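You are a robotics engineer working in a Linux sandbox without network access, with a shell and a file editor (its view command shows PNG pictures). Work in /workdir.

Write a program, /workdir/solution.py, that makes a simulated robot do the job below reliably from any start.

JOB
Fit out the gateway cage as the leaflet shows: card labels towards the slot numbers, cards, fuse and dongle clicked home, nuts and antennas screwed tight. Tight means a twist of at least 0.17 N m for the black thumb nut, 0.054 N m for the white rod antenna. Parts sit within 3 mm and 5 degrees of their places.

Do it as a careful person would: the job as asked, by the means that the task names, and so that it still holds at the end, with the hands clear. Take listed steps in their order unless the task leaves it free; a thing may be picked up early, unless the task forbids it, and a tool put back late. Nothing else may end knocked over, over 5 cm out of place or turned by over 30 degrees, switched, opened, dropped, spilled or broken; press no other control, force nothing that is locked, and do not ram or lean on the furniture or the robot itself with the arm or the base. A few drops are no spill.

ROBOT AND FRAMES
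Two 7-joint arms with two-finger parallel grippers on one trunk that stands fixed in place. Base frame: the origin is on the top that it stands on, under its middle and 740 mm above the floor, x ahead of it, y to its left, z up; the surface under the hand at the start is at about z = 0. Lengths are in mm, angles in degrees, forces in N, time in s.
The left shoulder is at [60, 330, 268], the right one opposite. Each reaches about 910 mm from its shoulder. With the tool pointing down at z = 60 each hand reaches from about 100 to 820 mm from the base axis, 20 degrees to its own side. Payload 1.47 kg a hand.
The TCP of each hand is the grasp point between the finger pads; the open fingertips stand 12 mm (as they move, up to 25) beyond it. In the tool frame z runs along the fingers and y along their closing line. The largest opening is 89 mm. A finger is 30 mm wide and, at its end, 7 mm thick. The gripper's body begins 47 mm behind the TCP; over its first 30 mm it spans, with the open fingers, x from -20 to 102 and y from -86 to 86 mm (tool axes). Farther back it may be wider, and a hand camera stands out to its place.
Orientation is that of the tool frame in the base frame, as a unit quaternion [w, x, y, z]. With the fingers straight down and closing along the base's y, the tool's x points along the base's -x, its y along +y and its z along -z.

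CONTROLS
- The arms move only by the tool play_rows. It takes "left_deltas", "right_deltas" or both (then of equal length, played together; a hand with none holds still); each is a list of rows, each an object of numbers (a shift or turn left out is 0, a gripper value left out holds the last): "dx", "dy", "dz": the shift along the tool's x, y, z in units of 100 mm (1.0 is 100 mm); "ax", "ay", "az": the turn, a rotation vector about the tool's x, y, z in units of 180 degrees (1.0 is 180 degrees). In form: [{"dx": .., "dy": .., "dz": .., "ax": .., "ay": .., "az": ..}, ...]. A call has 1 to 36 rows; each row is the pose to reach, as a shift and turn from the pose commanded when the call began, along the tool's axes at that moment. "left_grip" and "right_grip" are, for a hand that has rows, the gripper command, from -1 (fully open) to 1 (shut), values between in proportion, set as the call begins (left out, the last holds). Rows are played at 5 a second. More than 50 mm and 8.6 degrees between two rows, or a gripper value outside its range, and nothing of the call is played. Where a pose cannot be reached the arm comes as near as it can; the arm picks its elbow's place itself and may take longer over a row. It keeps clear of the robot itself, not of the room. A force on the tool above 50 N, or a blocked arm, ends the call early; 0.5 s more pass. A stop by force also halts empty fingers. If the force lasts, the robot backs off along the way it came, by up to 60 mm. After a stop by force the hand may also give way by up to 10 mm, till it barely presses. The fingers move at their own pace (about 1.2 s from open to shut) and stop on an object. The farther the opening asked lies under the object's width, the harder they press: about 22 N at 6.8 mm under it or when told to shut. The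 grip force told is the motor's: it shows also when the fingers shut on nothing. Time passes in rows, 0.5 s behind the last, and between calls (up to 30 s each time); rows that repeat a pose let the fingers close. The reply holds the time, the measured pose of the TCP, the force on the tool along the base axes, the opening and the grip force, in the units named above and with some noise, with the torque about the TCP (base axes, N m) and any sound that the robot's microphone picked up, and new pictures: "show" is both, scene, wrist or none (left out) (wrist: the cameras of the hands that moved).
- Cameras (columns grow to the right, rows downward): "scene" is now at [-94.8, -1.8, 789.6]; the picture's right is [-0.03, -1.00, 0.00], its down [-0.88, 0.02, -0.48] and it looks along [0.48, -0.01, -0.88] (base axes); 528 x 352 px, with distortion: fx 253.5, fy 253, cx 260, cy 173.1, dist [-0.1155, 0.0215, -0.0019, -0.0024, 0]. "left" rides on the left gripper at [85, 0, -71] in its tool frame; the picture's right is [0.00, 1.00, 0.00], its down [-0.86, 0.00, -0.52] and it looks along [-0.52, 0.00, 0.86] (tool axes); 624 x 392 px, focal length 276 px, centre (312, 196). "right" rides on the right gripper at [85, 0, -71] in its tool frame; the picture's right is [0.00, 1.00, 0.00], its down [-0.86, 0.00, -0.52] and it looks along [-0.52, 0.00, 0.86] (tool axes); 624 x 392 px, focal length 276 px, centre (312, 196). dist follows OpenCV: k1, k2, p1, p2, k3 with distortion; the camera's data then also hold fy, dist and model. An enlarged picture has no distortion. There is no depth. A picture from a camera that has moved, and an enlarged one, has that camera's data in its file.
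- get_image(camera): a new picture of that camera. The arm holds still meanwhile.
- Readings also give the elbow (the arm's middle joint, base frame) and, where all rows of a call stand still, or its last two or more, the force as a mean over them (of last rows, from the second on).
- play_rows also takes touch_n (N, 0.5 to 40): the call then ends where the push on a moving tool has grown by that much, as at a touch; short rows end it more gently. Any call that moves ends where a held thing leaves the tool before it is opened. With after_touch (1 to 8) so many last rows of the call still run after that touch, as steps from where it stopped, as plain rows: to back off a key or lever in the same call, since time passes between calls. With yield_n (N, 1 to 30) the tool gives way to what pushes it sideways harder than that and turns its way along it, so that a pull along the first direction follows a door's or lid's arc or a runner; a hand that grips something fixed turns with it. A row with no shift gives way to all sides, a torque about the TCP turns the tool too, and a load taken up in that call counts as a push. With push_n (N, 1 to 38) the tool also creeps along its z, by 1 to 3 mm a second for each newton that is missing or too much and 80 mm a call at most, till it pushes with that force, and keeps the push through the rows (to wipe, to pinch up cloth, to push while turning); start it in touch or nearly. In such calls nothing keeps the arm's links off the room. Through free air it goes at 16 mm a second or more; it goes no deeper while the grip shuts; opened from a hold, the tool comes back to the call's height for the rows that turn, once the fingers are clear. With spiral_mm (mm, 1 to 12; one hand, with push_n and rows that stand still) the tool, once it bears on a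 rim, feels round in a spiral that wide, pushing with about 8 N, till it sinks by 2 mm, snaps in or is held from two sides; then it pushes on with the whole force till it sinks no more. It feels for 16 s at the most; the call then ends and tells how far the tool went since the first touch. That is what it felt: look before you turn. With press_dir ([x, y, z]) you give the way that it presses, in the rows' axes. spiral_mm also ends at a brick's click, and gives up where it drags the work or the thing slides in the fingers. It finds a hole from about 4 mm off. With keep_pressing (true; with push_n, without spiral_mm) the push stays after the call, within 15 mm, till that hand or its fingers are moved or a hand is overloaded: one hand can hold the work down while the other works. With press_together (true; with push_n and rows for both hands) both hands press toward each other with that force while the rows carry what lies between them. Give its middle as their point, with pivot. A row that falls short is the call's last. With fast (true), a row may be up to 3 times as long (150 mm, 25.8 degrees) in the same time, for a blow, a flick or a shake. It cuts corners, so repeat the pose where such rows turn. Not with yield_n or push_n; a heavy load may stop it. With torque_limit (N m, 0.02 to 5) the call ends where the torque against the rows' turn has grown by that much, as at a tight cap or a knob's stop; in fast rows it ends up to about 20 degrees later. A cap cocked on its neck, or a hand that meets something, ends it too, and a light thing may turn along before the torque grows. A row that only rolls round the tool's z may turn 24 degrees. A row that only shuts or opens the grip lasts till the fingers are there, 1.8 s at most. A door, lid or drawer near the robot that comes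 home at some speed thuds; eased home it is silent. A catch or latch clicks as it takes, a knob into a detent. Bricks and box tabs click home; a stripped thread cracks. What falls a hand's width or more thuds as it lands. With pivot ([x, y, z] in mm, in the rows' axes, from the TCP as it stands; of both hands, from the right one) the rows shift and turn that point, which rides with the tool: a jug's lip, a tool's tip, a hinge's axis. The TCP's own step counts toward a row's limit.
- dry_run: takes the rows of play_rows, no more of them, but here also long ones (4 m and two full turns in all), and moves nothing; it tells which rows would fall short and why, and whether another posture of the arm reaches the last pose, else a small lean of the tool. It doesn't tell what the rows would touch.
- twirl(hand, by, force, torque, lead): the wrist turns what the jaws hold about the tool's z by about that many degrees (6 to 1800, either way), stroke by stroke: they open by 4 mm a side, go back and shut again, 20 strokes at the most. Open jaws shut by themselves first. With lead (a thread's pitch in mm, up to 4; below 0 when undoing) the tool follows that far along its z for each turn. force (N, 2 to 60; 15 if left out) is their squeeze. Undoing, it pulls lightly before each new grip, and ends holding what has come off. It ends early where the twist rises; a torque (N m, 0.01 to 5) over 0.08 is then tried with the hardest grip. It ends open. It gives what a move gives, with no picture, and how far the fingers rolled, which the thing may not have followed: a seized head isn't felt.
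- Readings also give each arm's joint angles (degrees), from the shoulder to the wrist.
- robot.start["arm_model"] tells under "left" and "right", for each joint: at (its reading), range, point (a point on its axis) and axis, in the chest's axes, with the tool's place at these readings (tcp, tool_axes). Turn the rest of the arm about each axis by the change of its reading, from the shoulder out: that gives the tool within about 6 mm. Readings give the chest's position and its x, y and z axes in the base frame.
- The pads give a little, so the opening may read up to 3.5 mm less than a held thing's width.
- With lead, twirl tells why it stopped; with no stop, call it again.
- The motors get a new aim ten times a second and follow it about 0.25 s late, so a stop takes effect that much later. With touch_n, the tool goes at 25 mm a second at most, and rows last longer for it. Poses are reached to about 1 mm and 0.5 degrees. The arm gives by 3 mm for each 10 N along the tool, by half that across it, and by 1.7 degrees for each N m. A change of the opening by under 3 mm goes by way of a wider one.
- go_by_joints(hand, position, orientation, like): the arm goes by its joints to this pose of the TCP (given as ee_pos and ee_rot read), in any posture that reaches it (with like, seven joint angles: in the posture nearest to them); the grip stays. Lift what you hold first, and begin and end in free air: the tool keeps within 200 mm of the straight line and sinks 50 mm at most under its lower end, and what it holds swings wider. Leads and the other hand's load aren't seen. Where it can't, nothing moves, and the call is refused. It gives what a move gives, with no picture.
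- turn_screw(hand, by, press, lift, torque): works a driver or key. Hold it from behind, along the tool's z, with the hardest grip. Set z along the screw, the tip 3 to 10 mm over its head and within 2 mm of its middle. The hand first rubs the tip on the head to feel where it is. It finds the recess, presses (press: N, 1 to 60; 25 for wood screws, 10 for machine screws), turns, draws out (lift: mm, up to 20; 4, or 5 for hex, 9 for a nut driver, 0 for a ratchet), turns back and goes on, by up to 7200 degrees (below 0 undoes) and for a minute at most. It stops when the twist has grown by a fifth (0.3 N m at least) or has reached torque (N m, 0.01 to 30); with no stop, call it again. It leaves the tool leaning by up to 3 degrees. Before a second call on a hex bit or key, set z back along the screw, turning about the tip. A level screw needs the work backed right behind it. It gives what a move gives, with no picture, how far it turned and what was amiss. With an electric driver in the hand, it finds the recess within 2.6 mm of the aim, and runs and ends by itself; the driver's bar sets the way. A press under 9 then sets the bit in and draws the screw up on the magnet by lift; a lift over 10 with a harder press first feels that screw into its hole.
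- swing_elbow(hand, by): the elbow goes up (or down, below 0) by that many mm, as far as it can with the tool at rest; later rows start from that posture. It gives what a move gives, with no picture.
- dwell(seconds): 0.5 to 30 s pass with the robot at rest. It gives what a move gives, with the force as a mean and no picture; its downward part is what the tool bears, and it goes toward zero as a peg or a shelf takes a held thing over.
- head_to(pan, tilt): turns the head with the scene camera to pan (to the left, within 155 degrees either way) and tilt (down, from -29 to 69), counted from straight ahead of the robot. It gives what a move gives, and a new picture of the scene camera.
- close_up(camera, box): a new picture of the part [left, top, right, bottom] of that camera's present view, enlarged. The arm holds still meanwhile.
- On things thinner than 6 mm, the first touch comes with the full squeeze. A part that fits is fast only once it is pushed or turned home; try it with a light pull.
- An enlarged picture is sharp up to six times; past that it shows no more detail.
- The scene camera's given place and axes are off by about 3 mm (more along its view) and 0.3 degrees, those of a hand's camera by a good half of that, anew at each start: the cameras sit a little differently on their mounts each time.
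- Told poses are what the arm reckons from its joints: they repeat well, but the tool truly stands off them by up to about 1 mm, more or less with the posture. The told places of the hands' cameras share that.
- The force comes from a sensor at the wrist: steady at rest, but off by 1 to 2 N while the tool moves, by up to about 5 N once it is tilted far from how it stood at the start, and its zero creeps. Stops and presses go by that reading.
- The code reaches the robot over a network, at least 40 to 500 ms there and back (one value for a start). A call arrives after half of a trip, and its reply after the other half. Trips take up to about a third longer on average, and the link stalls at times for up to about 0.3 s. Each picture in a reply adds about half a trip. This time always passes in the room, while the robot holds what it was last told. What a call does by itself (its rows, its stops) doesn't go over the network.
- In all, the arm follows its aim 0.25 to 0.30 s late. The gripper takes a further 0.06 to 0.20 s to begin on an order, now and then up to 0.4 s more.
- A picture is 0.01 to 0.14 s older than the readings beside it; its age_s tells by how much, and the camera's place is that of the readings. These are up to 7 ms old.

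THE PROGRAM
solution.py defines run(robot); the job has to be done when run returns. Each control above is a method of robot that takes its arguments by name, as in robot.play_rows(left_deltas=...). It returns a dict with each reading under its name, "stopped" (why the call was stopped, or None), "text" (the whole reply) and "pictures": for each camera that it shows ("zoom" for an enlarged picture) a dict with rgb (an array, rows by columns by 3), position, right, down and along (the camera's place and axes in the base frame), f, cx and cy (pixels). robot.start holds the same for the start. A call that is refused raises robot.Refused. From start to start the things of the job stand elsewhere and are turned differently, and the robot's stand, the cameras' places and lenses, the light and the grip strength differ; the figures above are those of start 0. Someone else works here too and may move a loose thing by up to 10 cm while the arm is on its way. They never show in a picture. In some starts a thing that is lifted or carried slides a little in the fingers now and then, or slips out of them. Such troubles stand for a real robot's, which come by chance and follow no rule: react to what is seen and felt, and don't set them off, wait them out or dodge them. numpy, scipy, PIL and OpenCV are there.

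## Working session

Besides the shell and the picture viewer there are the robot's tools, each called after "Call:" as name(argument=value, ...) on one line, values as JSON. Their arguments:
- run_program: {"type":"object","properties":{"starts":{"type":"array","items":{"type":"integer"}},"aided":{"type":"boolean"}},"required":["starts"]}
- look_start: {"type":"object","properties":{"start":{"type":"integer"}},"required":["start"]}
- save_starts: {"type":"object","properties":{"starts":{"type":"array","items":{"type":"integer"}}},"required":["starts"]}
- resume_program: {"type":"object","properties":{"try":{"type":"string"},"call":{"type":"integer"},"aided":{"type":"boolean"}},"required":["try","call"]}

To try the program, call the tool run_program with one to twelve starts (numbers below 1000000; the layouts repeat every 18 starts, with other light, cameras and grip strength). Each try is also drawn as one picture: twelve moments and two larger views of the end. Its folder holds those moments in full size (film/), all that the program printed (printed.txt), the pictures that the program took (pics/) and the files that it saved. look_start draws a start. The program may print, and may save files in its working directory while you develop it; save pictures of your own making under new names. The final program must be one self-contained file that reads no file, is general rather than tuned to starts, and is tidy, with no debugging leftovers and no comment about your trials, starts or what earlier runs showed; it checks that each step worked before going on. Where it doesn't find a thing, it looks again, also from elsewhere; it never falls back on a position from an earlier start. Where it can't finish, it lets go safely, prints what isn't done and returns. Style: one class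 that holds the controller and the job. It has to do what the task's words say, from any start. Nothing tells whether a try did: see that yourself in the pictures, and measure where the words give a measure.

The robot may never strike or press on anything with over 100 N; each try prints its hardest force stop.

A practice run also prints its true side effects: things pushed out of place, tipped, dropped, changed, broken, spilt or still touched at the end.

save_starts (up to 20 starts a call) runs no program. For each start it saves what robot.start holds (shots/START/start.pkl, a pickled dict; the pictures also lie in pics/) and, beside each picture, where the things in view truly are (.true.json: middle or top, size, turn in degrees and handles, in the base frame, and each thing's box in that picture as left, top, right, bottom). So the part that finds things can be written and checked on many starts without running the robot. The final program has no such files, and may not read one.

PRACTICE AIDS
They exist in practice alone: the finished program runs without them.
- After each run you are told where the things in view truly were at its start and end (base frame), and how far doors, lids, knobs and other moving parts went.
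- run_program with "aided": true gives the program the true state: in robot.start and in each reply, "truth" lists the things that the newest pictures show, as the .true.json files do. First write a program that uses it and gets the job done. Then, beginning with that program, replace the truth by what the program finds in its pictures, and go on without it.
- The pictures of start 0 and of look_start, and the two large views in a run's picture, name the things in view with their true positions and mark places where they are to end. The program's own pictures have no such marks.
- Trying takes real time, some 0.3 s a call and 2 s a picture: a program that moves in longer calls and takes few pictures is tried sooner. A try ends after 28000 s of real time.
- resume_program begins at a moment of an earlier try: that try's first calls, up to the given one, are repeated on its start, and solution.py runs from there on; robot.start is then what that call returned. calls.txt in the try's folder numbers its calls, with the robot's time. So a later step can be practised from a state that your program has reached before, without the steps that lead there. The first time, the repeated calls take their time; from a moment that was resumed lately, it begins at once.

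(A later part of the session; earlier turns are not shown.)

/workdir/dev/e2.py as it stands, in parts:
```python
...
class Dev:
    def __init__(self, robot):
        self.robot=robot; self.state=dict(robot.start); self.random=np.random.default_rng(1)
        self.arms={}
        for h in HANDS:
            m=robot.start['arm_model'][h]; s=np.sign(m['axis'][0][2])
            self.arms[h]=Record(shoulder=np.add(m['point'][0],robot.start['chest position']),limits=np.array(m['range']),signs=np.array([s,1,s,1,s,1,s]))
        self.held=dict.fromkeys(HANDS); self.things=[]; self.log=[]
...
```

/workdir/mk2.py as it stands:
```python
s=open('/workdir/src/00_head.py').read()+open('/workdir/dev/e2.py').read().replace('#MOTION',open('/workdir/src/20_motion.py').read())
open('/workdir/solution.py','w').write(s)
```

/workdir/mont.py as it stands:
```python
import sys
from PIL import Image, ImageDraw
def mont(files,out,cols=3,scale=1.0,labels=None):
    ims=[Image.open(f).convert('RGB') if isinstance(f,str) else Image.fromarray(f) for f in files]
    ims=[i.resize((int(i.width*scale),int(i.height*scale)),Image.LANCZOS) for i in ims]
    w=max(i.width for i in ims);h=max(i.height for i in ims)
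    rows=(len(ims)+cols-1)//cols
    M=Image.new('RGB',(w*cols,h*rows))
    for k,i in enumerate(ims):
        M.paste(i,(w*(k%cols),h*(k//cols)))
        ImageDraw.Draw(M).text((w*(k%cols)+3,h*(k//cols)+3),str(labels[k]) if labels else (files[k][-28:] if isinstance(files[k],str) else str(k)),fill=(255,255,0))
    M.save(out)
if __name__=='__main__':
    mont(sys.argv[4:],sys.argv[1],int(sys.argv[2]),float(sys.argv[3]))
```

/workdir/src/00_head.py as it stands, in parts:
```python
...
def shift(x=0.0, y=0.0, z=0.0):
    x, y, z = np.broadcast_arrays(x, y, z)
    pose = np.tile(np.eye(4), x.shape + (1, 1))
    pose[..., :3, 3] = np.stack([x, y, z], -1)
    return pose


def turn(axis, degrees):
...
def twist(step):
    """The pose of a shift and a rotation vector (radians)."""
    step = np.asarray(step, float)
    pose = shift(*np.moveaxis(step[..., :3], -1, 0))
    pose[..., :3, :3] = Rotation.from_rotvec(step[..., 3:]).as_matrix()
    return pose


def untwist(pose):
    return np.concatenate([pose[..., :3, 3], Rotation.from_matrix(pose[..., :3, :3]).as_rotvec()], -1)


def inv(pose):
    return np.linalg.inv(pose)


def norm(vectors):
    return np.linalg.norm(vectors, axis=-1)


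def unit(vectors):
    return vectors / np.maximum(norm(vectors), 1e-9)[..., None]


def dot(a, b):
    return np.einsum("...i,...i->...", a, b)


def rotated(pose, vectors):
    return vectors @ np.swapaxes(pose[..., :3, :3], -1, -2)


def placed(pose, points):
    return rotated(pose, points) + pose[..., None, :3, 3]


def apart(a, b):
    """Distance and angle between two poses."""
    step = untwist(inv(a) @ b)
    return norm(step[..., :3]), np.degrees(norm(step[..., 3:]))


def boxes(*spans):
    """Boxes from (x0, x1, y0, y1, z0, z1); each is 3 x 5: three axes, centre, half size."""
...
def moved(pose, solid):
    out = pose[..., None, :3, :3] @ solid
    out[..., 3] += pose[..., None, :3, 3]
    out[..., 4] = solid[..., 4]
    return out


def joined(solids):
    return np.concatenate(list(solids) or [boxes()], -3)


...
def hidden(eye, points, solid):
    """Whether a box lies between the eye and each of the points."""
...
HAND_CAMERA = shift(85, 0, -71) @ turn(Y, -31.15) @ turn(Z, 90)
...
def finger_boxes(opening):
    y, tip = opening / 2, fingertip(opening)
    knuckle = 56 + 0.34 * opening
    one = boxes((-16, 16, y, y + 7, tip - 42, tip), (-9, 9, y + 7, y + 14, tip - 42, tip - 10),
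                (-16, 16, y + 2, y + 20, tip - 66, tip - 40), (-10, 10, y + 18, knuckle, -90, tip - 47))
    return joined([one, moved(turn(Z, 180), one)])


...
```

```bash
cd /workdir; cat > src/05_shapes.py <<'E'

# ---------------------------------------------------------------- models of the things

def block(colour, x, y, z, rounded=0.0, solid=True):
    """A box; a single number stands for a span as far to both sides."""
    spans = np.array([(-s, s) if np.isscalar(s) else sorted(s) for s in (x, y, z)], float)
    return Record(colour=colour, spans=spans, rounded=rounded, solid=solid, rod=False)


def rod(colour, radius, z, x=0.0, y=0.0, solid=True):
    """A cylinder along z."""
    spans = np.array([(x - radius, x + radius), (y - radius, y + radius), z], float)
    return Record(colour=colour, spans=spans, rounded=0.0, solid=solid, rod=True)


def spread(half, step):
    count = int(2 * half / step + 0.41)
    return half * (2 * np.arange(count) + 1 - count) / max(count, 1)


def piece_edges(piece, step):
    """Points along a piece's edges: place, direction, both face normals, radius of rounding."""
    centre, half, axes = piece.spans.mean(1), np.diff(piece.spans)[:, 0] / 2, np.eye(3)
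    if piece.rod:
        for angle in spread(np.pi, min(step / round(half[X] + 0.21), 0.8)):
            radial = np.array([np.cos(angle), np.sin(angle), 0])
            for end in (axes[Z], -axes[Z])[:1 + (half[Z] > 1.2)]:
                yield centre + half[X] * radial + half[Z] * end, np.cross(end, radial), end, radial, 0.0
        for along, sign in itertools.product(spread(half[Z], step), (-1, 1)):
            yield centre + along * axes[Z], sign * axes[Z], np.zeros(3), np.zeros(3), half[X]
        return
    half = half - piece.rounded
    for k, first, second in itertools.product((X, Y, Z), (-1, 1), (-1, 1)):
        a, b = first * axes[(k + 1) % 3], second * axes[(k + 2) % 3]
        for along in spread(half[k], step):
            yield centre + (a + b) * half + along * axes[k], np.cross(a, b), a, b, piece.rounded


def piece_faces(piece, step):
    """Points on a piece's faces with their normals."""
    centre, half, axes = piece.spans.mean(1), np.diff(piece.spans)[:, 0] / 2, np.eye(3)
    for k, sign in itertools.product((X, Y, Z), (-1, 1)):
        i, j = (k + 1) % 3, (k + 2) % 3
        for a, b in itertools.product(spread(half[i], step), spread(half[j], step)):
            point, normal = sign * half[k] * axes[k] + a * axes[i] + b * axes[j], sign * axes[k]
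            if piece.rod and k != Z:
                normal = unit(point * [1, 1, 0])
                point = half[X] * normal + point * axes[Z]
            if not (piece.rod and k == Z and np.hypot(a, b) > 0.9 * half[X]):
                yield centre + point, normal


def model(step, *pieces):
    """Edge points, face points and boxes of a thing; pieces with no colour are only in the way."""
    seen = [piece for piece in pieces if piece.colour]
    edges = [(*edge, COLOURS.index(piece.colour)) for piece in seen for edge in piece_edges(piece, step)]
    faces = [(*face, COLOURS.index(piece.colour)) for piece in seen for face in piece_faces(piece, 2 * step)]
    bodies = [piece for piece in pieces if piece.solid]
    solid = boxes(*[piece.spans for piece in bodies])
    opaque = solid.copy()
    for box, piece in zip(opaque, bodies):
        box[:, 4] = box[:, 4] * ([0.7, 0.7, 1] if piece.rod else 1) - 0.3 - 0.35 * piece.rounded
    low, high = (solid[..., 3] - solid[..., 4]).min(0), (solid[..., 3] + solid[..., 4]).max(0)
    return Record(edges=Record(**dict(zip(("point", "along", "face_a", "face_b", "radius", "colour"),
                                          map(np.array, zip(*edges))))),
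                  faces=Record(**dict(zip(("point", "normal", "colour"), map(np.array, zip(*faces))))),
                  solid=solid, opaque=opaque, centre=(low + high) / 2, radius=norm(high - low) / 2)

E
cat > src/07_views.py <<'E'

# ---------------------------------------------------------------- pictures

def camera_pose(picture):
    pose = shift(*picture["position"])
    axes = np.column_stack([picture["right"], picture["down"], picture["along"]])
    pose[:3, :3] = Rotation.from_matrix(axes).as_matrix()
    return pose


def pixels_at(image, uv):
    """Interpolated pixel values at a list of picture points."""
    count = len(uv)
    grid = np.resize(uv.astype(np.float32), (count // 1024 + 1, 1024, 2))
    values = cv2.remap(image, grid, None, cv2.INTER_LINEAR, borderMode=cv2.BORDER_REPLICATE)
    return values.reshape((-1,) + image.shape[2:])[:count]


def make_view(picture, pose, gains, blockers):
    """A picture with its colour classes and its edge points, each listed once for either side."""
    image = cv2.GaussianBlur(picture["rgb"].astype(np.float32), (0, 0), 0.9)
    gx, gy = (cv2.Scharr(image, cv2.CV_32F, *order, scale=1 / 32) for order in ((1, 0), (0, 1)))
    xx, yy, xy = dot(gx, gx), dot(gy, gy), dot(gx, gy)
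    strength = np.sqrt((xx + yy + np.hypot(xx - yy, 2 * xy)) / 6)
    rows, columns = np.nonzero(strength[2:-2, 2:-2] > 1.2 + 3.5 * np.percentile(strength[::4, ::4], 25))
    at = (rows + 2, columns + 2)
    angle = np.arctan2(2 * xy[at], xx[at] - yy[at]) / 2
    uv, normal = np.column_stack(at[::-1]), np.column_stack([np.cos(angle), np.sin(angle)])
    here, before, after = strength[at], pixels_at(strength, uv - normal), pixels_at(strength, uv + normal)
    crest = (here > before) & (here >= after)
    offset = (after - before)[crest] / (2 * (2 * here - before - after)[crest])
    uv, normal = uv[crest] + offset[:, None] * normal[crest], normal[crest]
    uv, normal = np.vstack([uv, uv]), np.vstack([normal, -normal])
    image = balanced(image, gains)
    inside, outside = pixels_at(image, uv - 2 * normal), pixels_at(image, uv + 2 * normal)
    return Record(pose=pose, eye=pose[:3, 3], f=picture["f"], centre=np.array([picture["cx"], picture["cy"]]) - 0.5,
                  size=np.array(image.shape[1::-1]), image=image, colours=colour_bits(image), blockers=blockers,
                  edges=np.column_stack([uv, EDGE_TURN * normal]), edge_colours=edge_bits(inside, outside))


def project(view, points):
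    """Picture points, depths, and whether they fall inside the picture."""
    local = (points - view.eye) @ view.pose[:3, :3]
    depth = np.maximum(local[..., Z], 1.0)
    uv = view.centre + view.f * local[..., :2] / depth[..., None]
    return uv, depth, ((uv > 3) & (uv < view.size - 4)).all(-1) & (depth > 20)


def in_the_way(eye, centre, radius, solid):
    """Those boxes that may hide part of a ball from the eye."""
    grown = solid[..., 4] + radius
    start, end = (dot(np.swapaxes(solid[..., :3], 1, 2), (point - solid[..., 3])[:, None]) for point in (eye, centre))
    pace = 1 / (end - start + 1e-12)
    enter, leave = (-start * pace - grown * abs(pace)).max(1), (-start * pace + grown * abs(pace)).min(1)
    return solid[np.maximum(enter, 0) < np.minimum(leave, 1)]


def outline(shape, pose, eye, others):
    """Edge points of a model that an eye sees, with their outward normals, in the model's frame."""
    edges, back = shape.edges, inv(pose)
    local_eye = placed(back, eye[None])[0]
    sight = unit(local_eye - edges.point)
    front_a, front_b = dot(sight, edges.face_a) > 0, dot(sight, edges.face_b) > 0
    outward = unit(np.cross(edges.along, sight))
    outward[dot(outward, edges.face_a + edges.face_b) < 0] *= -1
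    shown = np.where(edges.radius > 0, (front_a != front_b) | ~edges.face_a.any(1), front_a | front_b)
    index = np.flatnonzero(shown & (abs(dot(sight, edges.along)) < 0.97))
    points = edges.point[index] + edges.radius[index, None] * outward[index]
    others = in_the_way(eye, placed(pose, shape.centre[None])[0], shape.radius, others)
    free = ~hidden(local_eye, points, joined([shape.opaque, moved(back, others)]))
    return index[free], points[free], outward[index[free]]


def evidence(shape, views, around=None, reach=0.0):
    """The edge points of the views that have a model's colours, ready for look-up."""
    rows = [np.full((1, 4), -1e6)]
    for number, view in enumerate(views):
        near = True
        if around is not None:
            uv, depth, _ = project(view, around)
            near = norm(view.edges[:, :2] - uv) < 1.6 * view.f * reach / depth
        for colour in np.unique(shape.edges.colour):
            chosen = near & (view.edge_colours >> colour & 1 > 0)
            rows.append(view.edges[chosen] + [SHEET * number, SHEET * colour, 0, 0])
    return Record(views=views, tree=cKDTree(np.vstack(rows), balanced_tree=False, compact_nodes=False))


def sightings(shape, pose, views, others, most):
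    """The model's edge points that show in the views, as flat arrays."""
    rows, middle = [], placed(pose, shape.centre[None])[0]
    for number, view in enumerate(views):
        uv, depth, _ = project(view, middle)
        if (abs(uv - view.size / 2) < view.size / 2 + view.f * shape.radius / depth).all():
            index, points, outward = outline(shape, pose, view.eye, joined([others, view.blockers]))
            inside = project(view, placed(pose, points))[2]
            rows.append((np.full(inside.sum(), number), index[inside], points[inside], outward[inside]))
    if sum(len(row[0]) for row in rows) < 12:
        return None
    number, index, points, outward = map(np.concatenate, zip(*rows))
    keep = np.random.default_rng(0).permutation(len(number))[:most]
    number, index = number[keep], index[keep]
    return Record(view=number, index=index, point=points[keep], outward=outward[keep], total=len(points),
                  sheet=SHEET * np.column_stack([number, shape.edges.colour[index]]),
                  camera=np.array([view.pose for view in views])[number],
                  f=np.array([view.f for view in views])[number],
                  centre=np.array([view.centre for view in views])[number])


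def misfit(seen, pose, tree, reach):
    """How far out the nearest like edge lies from each sighted point (mm), and mm per pixel."""
    local = ((placed(pose, seen.point) - seen.camera[:, :3, 3])[:, None] @ seen.camera[:, :3, :3])[:, 0]
    normal = (rotated(pose, seen.outward)[:, None] @ seen.camera[:, :3, :2])[:, 0]
    depth = np.maximum(local[:, Z], 1.0)
    uv = seen.sheet + seen.centre + seen.f[:, None] * local[:, :2] / depth[:, None]
    pixel, normal = depth * norm(normal) / seen.f, unit(normal)
    distance, nearest = tree.query(np.column_stack([uv, EDGE_TURN * normal]),
                                   distance_upper_bound=6 + reach / np.median(pixel))
    found = tree.data[np.minimum(nearest, tree.n - 1)]
    across = dot(found[:, :2] - uv, normal)
    beside = norm(found[:, :2] - uv - across[:, None] * normal)
    alike = (np.isfinite(distance) & (dot(found[:, 2:], normal) > 0.87 * EDGE_TURN)
             & (beside < 2 + 0.6 * reach / pixel))
    return np.where(alike, across * pixel, 1e3), pixel


def fit(shape, pose, proof, others, slack, scales=(4, 2, 1, 0.4), most=700, prior=None):
    """Moves a model onto the edges in the views, from coarse to fine scales (mm).

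    slack is how far it may stand from prior along and about its own axes (mm, degrees).
    """
    prior = pose if prior is None else prior
    stiffness = np.diag(1 / (np.array(slack, float) * np.repeat([1, np.pi / 180], 3)) ** 2)
    seen, seen_at = None, None
    for scale in scales:
        if seen is None or np.hypot(*apart(seen_at, pose)) > 3:
            seen, seen_at = sightings(shape, pose, proof.views, others, most), pose
        if seen is None:
            return Record(pose=pose, score=0.0, total=0, doubt=np.array(slack, float))
        slopes = np.column_stack([seen.outward, np.cross(seen.point, seen.outward)])
        for _ in range(6):
            error, pixel = misfit(seen, pose, proof.tree, 2.5 * scale)
            width = np.maximum(scale, 0.7 * pixel)
            weight = np.exp(-0.5 * (error / (1.3 * width)) ** 2) / width ** 2 * min(1, 100 / len(error))
            curvature = slopes.T @ (weight[:, None] * slopes) + stiffness
            pull = slopes.T @ (weight * error) - stiffness @ untwist(inv(prior) @ pose)
            damping = np.diag(np.repeat([1, shape.radius ** 2], 3)) * 0.05 / scale ** 2
            step = np.linalg.solve(curvature + damping, pull)
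            pose = pose @ twist(step)
            if norm(step[:3]) + shape.radius * norm(step[3:]) < 0.1 * scale:
                break
    error, pixel = misfit(seen, pose, proof.tree, 1.0)
    match = np.exp(-0.5 * (error / np.maximum(max(scales[-1], 0.5), 0.7 * pixel)) ** 2)
    doubt = np.sqrt(np.diag(np.linalg.inv(curvature))) * np.repeat([1, 180 / np.pi], 3)
    return Record(pose=pose, score=match.mean(), total=seen.total, doubt=doubt, seen=seen, match=match, error=error)

E
cat > dev/lib0.py <<'E'
import pickle,time,sys,copy
sys.path.insert(0,'/workdir')
from mont import mont
for f in ('00_head','05_shapes','07_views'): exec(open(f'/workdir/src/{f}.py').read())
np.set_printoptions(precision=2,suppress=True,linewidth=170)
COLOURS=['any'];EDGE_TURN=10.;SHEET=2000.
balanced=lambda im,g:im
colour_bits=lambda im:None
edge_bits=lambda a,b:np.ones(len(a),int)
def load(s): return pickle.load(open(f'/workdir/data/{s}.pkl','rb'))
def mkv(p,cor=np.eye(4),fing=True):
    C=camera_pose(p)@cor; b=moved(camera_pose(p)@inv(HAND_CAMERA),finger_boxes(89)) if fing else boxes(); b[...,4]+=1.5
    v=make_view(p,C,None,b); v.rgb=p['rgb']; v.hand=p['hand']; return v
def overlay(v,items,others=boxes(),crop=None,size=400):
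    im=v.rgb
    if crop is not None:
        uv,d,_=project(v,np.asarray(crop[0],float)); r=v.f*crop[1]/d; k=size/(2*r); o=uv-r; W=(size,size)
    else: k=size/392;o=np.zeros(2);W=(int(624*k),size)
    im=cv2.warpAffine(im,np.array([[k,0,-o[0]*k],[0,k,-o[1]*k]]),W,flags=cv2.INTER_CUBIC)
    im=(255*(im/255.)**.8).astype(np.uint8)
    for sh,pose in items:
        i,P,m=outline(sh,pose,v.eye,joined([others,v.blockers]))
        for u in (project(v,placed(pose,P))[0]-o)*k:
            if abs(u).max()<3000: cv2.circle(im,(int(u[0]*16),int(u[1]*16)),12,(255,0,255),-1,cv2.LINE_AA,4)
    return im
A='any'
def params(pcs): return np.concatenate([np.r_[p.spans[:2].mean(1),np.diff(p.spans[0])/2,0,p.spans[2]] if p.rod else p.spans.ravel() for p in pcs])
def setp(pcs,x):
    out=[]
    for p,v in zip(pcs,x.reshape(-1,6)):
        q=copy.copy(p); q.spans=np.array([[v[0]-v[2],v[0]+v[2]],[v[1]-v[2],v[1]+v[2]],v[4:]]) if p.rod else v.reshape(3,2); out.append(q)
    return out
def shapejac(pcs,step,seen):
    """d(outward shift)/d(params)"""
    own=np.concatenate([np.full(len(list(piece_edges(p,step))),i) for i,p in enumerate(pcs) if p.colour])[seen.index]
    e=model(step,*pcs).edges; J=np.zeros((len(own),len(pcs),6)); m=seen.outward; r=np.arange(len(own))
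    fa,fb=e.face_a[seen.index],e.face_b[seen.index]; isrod=np.array([p.rod for p in pcs])[own]; f=fa+fb
    B=np.stack([m*(f<-.5),m*(f>.5)],-1).reshape(-1,6)
    Rr=np.c_[m[:,0],m[:,1],np.where(fa.any(1),dot(fb,m),1),0*r,m[:,2]*(fa[:,2]<-.5),m[:,2]*(fa[:,2]>.5)]
    J[r,own]=np.where(isrod[:,None],Rr,B); return J.reshape(len(own),-1)
def tune(pcs,step,cases,scales=(2,1,1,.5,.3,.3),quiet=False,minscore=0):
    """cases: list of [pose,views,slack]"""
    for sc in scales:
        sh=model(step,*pcs); n=6*len(pcs); H=np.eye(n)*.5/sc**2; g=np.zeros(n); S=[]
        for c in cases:
            if len(c)<4: c+= [evidence(sh,c[1],placed(c[0],sh.centre[None])[0],sh.radius+10),c[0]]
            r=fit(sh,c[0],c[3],boxes(),c[2],(sc*2,sc),3000,c[4]); c[0]=r.pose; S.append(r.score)
            if r.score<=minscore: continue
            Jp=np.c_[r.seen.outward,np.cross(r.seen.point,r.seen.outward)]; Js=shapejac(pcs,step,r.seen)
            e,_=misfit(r.seen,r.pose,c[3].tree,2.5*sc); w=np.exp(-.5*(e/sc/1.3)**2)/sc**2
            Hp=Jp.T@(w[:,None]*Jp)+np.diag(1/(np.array(c[2])*np.repeat([1,np.pi/180],3))**2)*len(e)/100; Hs=Js.T@(w[:,None]*Jp)
            H+=Js.T@(w[:,None]*Js)-Hs@np.linalg.solve(Hp,Hs.T); g+=Js.T@(w*e)
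        pcs=setp(pcs,params(pcs)+np.linalg.solve(H,g))
    if not quiet:
        print('scores',np.array(S))
        sd=np.sqrt(1/np.diag(H)).reshape(-1,6)
        for p,v,s in zip(pcs,params(pcs).reshape(-1,6),sd): print('rod' if p.rod else 'box',' '.join('%7.1f%s'%(a,'?' if b>.08 else ' ') for a,b in zip(v,s)))
    return pcs
E
cat > dev/t2.py <<'E'
from lib0 import *
D=load(1);ims=[]
fing=model(1.5,*[block(A,16,(s*44.5,s*51),(-27,12),rounded=0) for s in(-1,1)])
for p in D['finger'][:2]:
    v=mkv(p,fing=False); ims.append(overlay(v,[(fing,v.pose@inv(HAND_CAMERA))]))
pcs=[block(A,(s*110,s*116),62,(0,80)) for s in(-1,1)]+[block(A,110,(s*50,s*57),(0,80)) for s in(-1,1)]+[rod(A,3,(80,102),s*113,-48) for s in(-1,1)]
pcs+=[block(A,(x+3.2,x+20.8),(s*46,s*50),(77,78)) for s in(-1,1) for x in range(-50,90,24)]
cage=model(3,*pcs)
for p in D['cal'][:2]:
    ims.append(overlay(mkv(p),[(cage,shift(336,-160,0)@turn(Z,-90))]))
mont(ims,'/workdir/v/a.png',2,1)
E
cd dev; python3 t2.py
```

```text
(no output)
```

View /workdir/v/a.png

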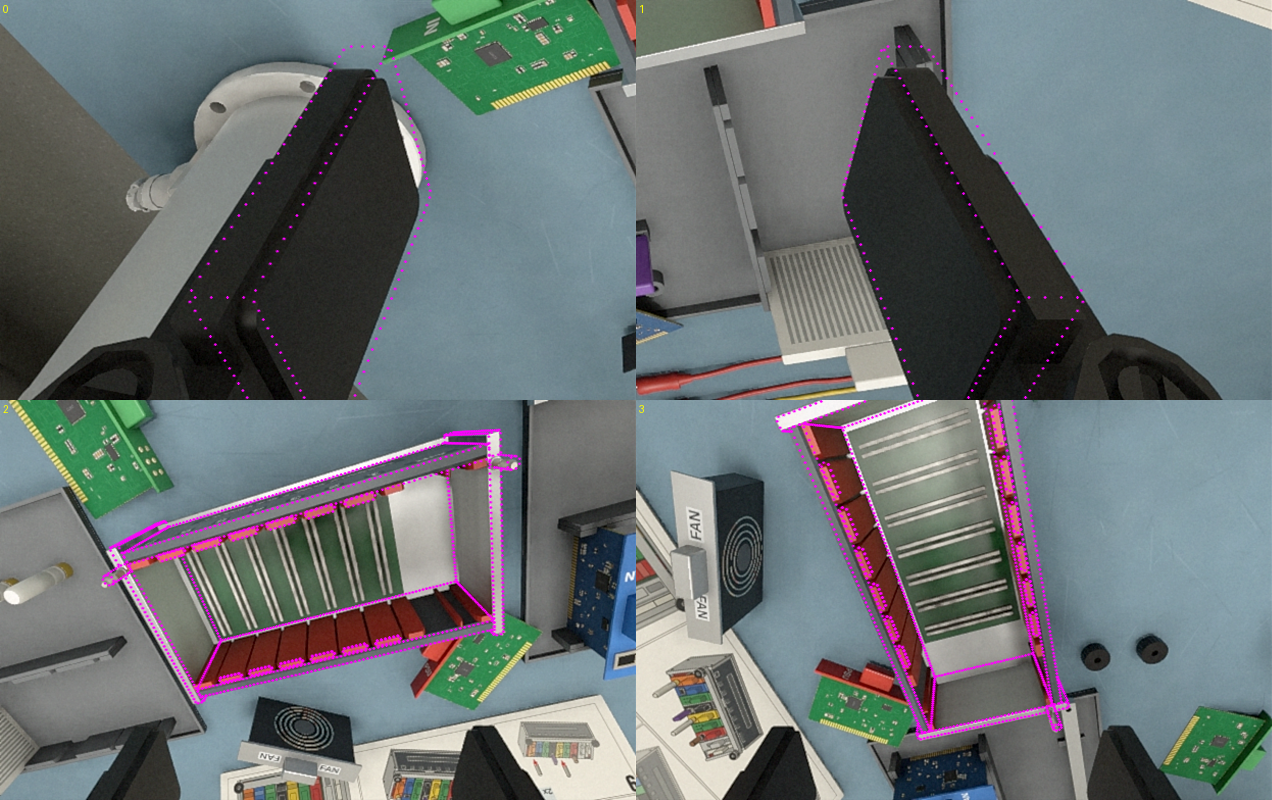

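```bash
cd /workdir && ls -la . src dev data runs && wc -l src/*.py dev/*.py
```

```text
.:
total 80
drwxr-xr-x 10 agent agent  4096 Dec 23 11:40 .
drwxr-xr-x 22 root  root   4096 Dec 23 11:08 ..
drwxr-xr-x  2 agent agent  4096 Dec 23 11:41 data
drwxr-xr-x  2 agent agent  4096 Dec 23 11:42 dev
-rw-r--r--  1 agent agent   177 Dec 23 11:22 mk2.py
-rw-r--r--  1 agent agent   766 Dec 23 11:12 mont.py
drwxr-xr-x  2 agent agent  4096 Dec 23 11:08 pics
drwxr-xr-x 27 agent agent  4096 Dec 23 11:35 runs
drwxr-xr-x 20 agent agent  4096 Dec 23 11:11 shots
-rw-r--r--  1 agent agent 23237 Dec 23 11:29 solution.py
drwxr-xr-x  2 agent agent  4096 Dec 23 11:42 src
drwxr-xr-x  3 agent agent  4096 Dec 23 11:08 start0
-rw-r--r--  1 agent agent  1312 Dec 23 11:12 t1.py
drwxr-xr-x  2 agent agent  4096 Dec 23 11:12 v

data:
total 1070364
drwxr-xr-x  2 agent agent     4096 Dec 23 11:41 .
drwxr-xr-x 10 agent agent     4096 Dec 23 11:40 ..
-rw-r--r--  1 agent agent 60492394 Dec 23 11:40 0.pkl
-rw-r--r--  1 agent agent 64900138 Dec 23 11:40 1.pkl
-rw-r--r--  1 agent agent 61223630 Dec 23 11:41 10.pkl
-rw-r--r--  1 agent agent 61959221 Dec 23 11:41 11.pkl
-rw-r--r--  1 agent agent 63429384 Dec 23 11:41 12.pkl
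-rw-r--r--  1 agent agent 70782161 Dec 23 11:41 13.pkl
-rw-r--r--  1 agent agent 49404623 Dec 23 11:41 14.pkl
-rw-r--r--  1 agent agent 64899740 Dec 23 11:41 15.pkl
-rw-r--r--  1 agent agent 42062454 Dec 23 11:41 16.pkl
-rw-r--r--  1 agent agent 66369918 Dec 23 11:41 17.pkl
-rw-r--r--  1 agent agent 64164785 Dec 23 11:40 2.pkl
-rw-r--r--  1 agent agent 42062443 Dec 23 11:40 3.pkl
-rw-r--r--  1 agent agent 64163756 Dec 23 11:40 4.pkl
-rw-r--r--  1 agent agent 64163989 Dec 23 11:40 5.pkl
-rw-r--r--  1 agent agent 61964850 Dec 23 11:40 6.pkl
-rw-r--r--  1 agent agent 65634479 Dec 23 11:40 7.pkl
-rw-r--r--  1 agent agent 62693202 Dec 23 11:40 8.pkl
-rw-r--r--  1 agent agent 65635295 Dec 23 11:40 9.pkl

dev:
total 48
drwxr-xr-x  2 agent agent 4096 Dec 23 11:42 .
drwxr-xr-x 10 agent agent 4096 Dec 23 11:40 ..
-rw-r--r--  1 agent agent 2741 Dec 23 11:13 base.py
-rw-r--r--  1 agent agent 1482 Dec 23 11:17 e1.py
-rw-r--r--  1 agent agent 4288 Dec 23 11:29 e2.py
-rw-r--r--  1 agent agent 1328 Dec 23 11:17 kin.py
-rw-r--r--  1 agent agent 3533 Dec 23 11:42 lib0.py
-rw-r--r--  1 agent agent 1707 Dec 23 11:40 mkdata.py
-rw-r--r--  1 agent agent  997 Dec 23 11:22 mock.py
-rw-r--r--  1 agent agent  608 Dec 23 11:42 t2.py
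-rw-r--r--  1 agent agent 1407 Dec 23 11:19 vu.py

runs:
total 108
drwxr-xr-x 27 agent agent 4096 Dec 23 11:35 .
drwxr-xr-x 10 agent agent 4096 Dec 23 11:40 ..
drwxr-xr-x  3 agent agent 4096 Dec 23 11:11 002_start1
drwxr-xr-x  4 agent agent 4096 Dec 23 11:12 003_start0
drwxr-xr-x  4 agent agent 4096 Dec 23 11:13 004_start0
drwxr-xr-x  4 agent agent 4096 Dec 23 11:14 005_start0
drwxr-xr-x  4 agent agent 4096 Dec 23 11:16 006_start0
drwxr-xr-x  4 agent agent 4096 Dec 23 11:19 007_start14
drwxr-xr-x  4 agent agent 4096 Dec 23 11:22 008_start0
drwxr-xr-x  4 agent agent 4096 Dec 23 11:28 009_start0
drwxr-xr-x  4 agent agent 4096 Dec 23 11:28 009_start6
drwxr-xr-x  4 agent agent 4096 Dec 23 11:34 010_start1
drwxr-xr-x  4 agent agent 4096 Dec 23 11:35 010_start2
drwxr-xr-x  4 agent agent 4096 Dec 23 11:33 010_start3
drwxr-xr-x  4 agent agent 4096 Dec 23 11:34 010_start4
drwxr-xr-x  4 agent agent 4096 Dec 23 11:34 010_start5
drwxr-xr-x  4 agent agent 4096 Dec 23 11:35 010_start7
drwxr-xr-x  4 agent agent 4096 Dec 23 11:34 010_start8
drwxr-xr-x  4 agent agent 4096 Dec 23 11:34 010_start9
drwxr-xr-x  4 agent agent 4096 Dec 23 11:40 011_start10
drwxr-xr-x  4 agent agent 4096 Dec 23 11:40 011_start11
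drwxr-xr-x  4 agent agent 4096 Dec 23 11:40 011_start12
drwxr-xr-x  4 agent agent 4096 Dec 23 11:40 011_start13
drwxr-xr-x  4 agent agent 4096 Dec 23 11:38 011_start14
drwxr-xr-x  4 agent agent 4096 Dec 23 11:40 011_start15
drwxr-xr-x  4 agent agent 4096 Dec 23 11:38 011_start16
drwxr-xr-x  4 agent agent 4096 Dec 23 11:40 011_start17

src:
total 44
drwxr-xr-x  2 agent agent  4096 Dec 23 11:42 .
drwxr-xr-x 10 agent agent  4096 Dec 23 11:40 ..
-rw-r--r--  1 agent agent  6864 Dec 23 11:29 00_head.py
-rw-r--r--  1 agent agent  3708 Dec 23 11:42 05_shapes.py
-rw-r--r--  1 agent agent  8853 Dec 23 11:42 07_views.py
-rw-r--r--  1 agent agent 12092 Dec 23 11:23 20_motion.py
  180 src/00_head.py
   68 src/05_shapes.py
  155 src/07_views.py
  216 src/20_motion.py
   49 dev/base.py
   27 dev/e1.py
   67 dev/e2.py
   26 dev/kin.py
   58 dev/lib0.py
   26 dev/mkdata.py
   21 dev/mock.py
   11 dev/t2.py
   26 dev/vu.py
  930 total
```

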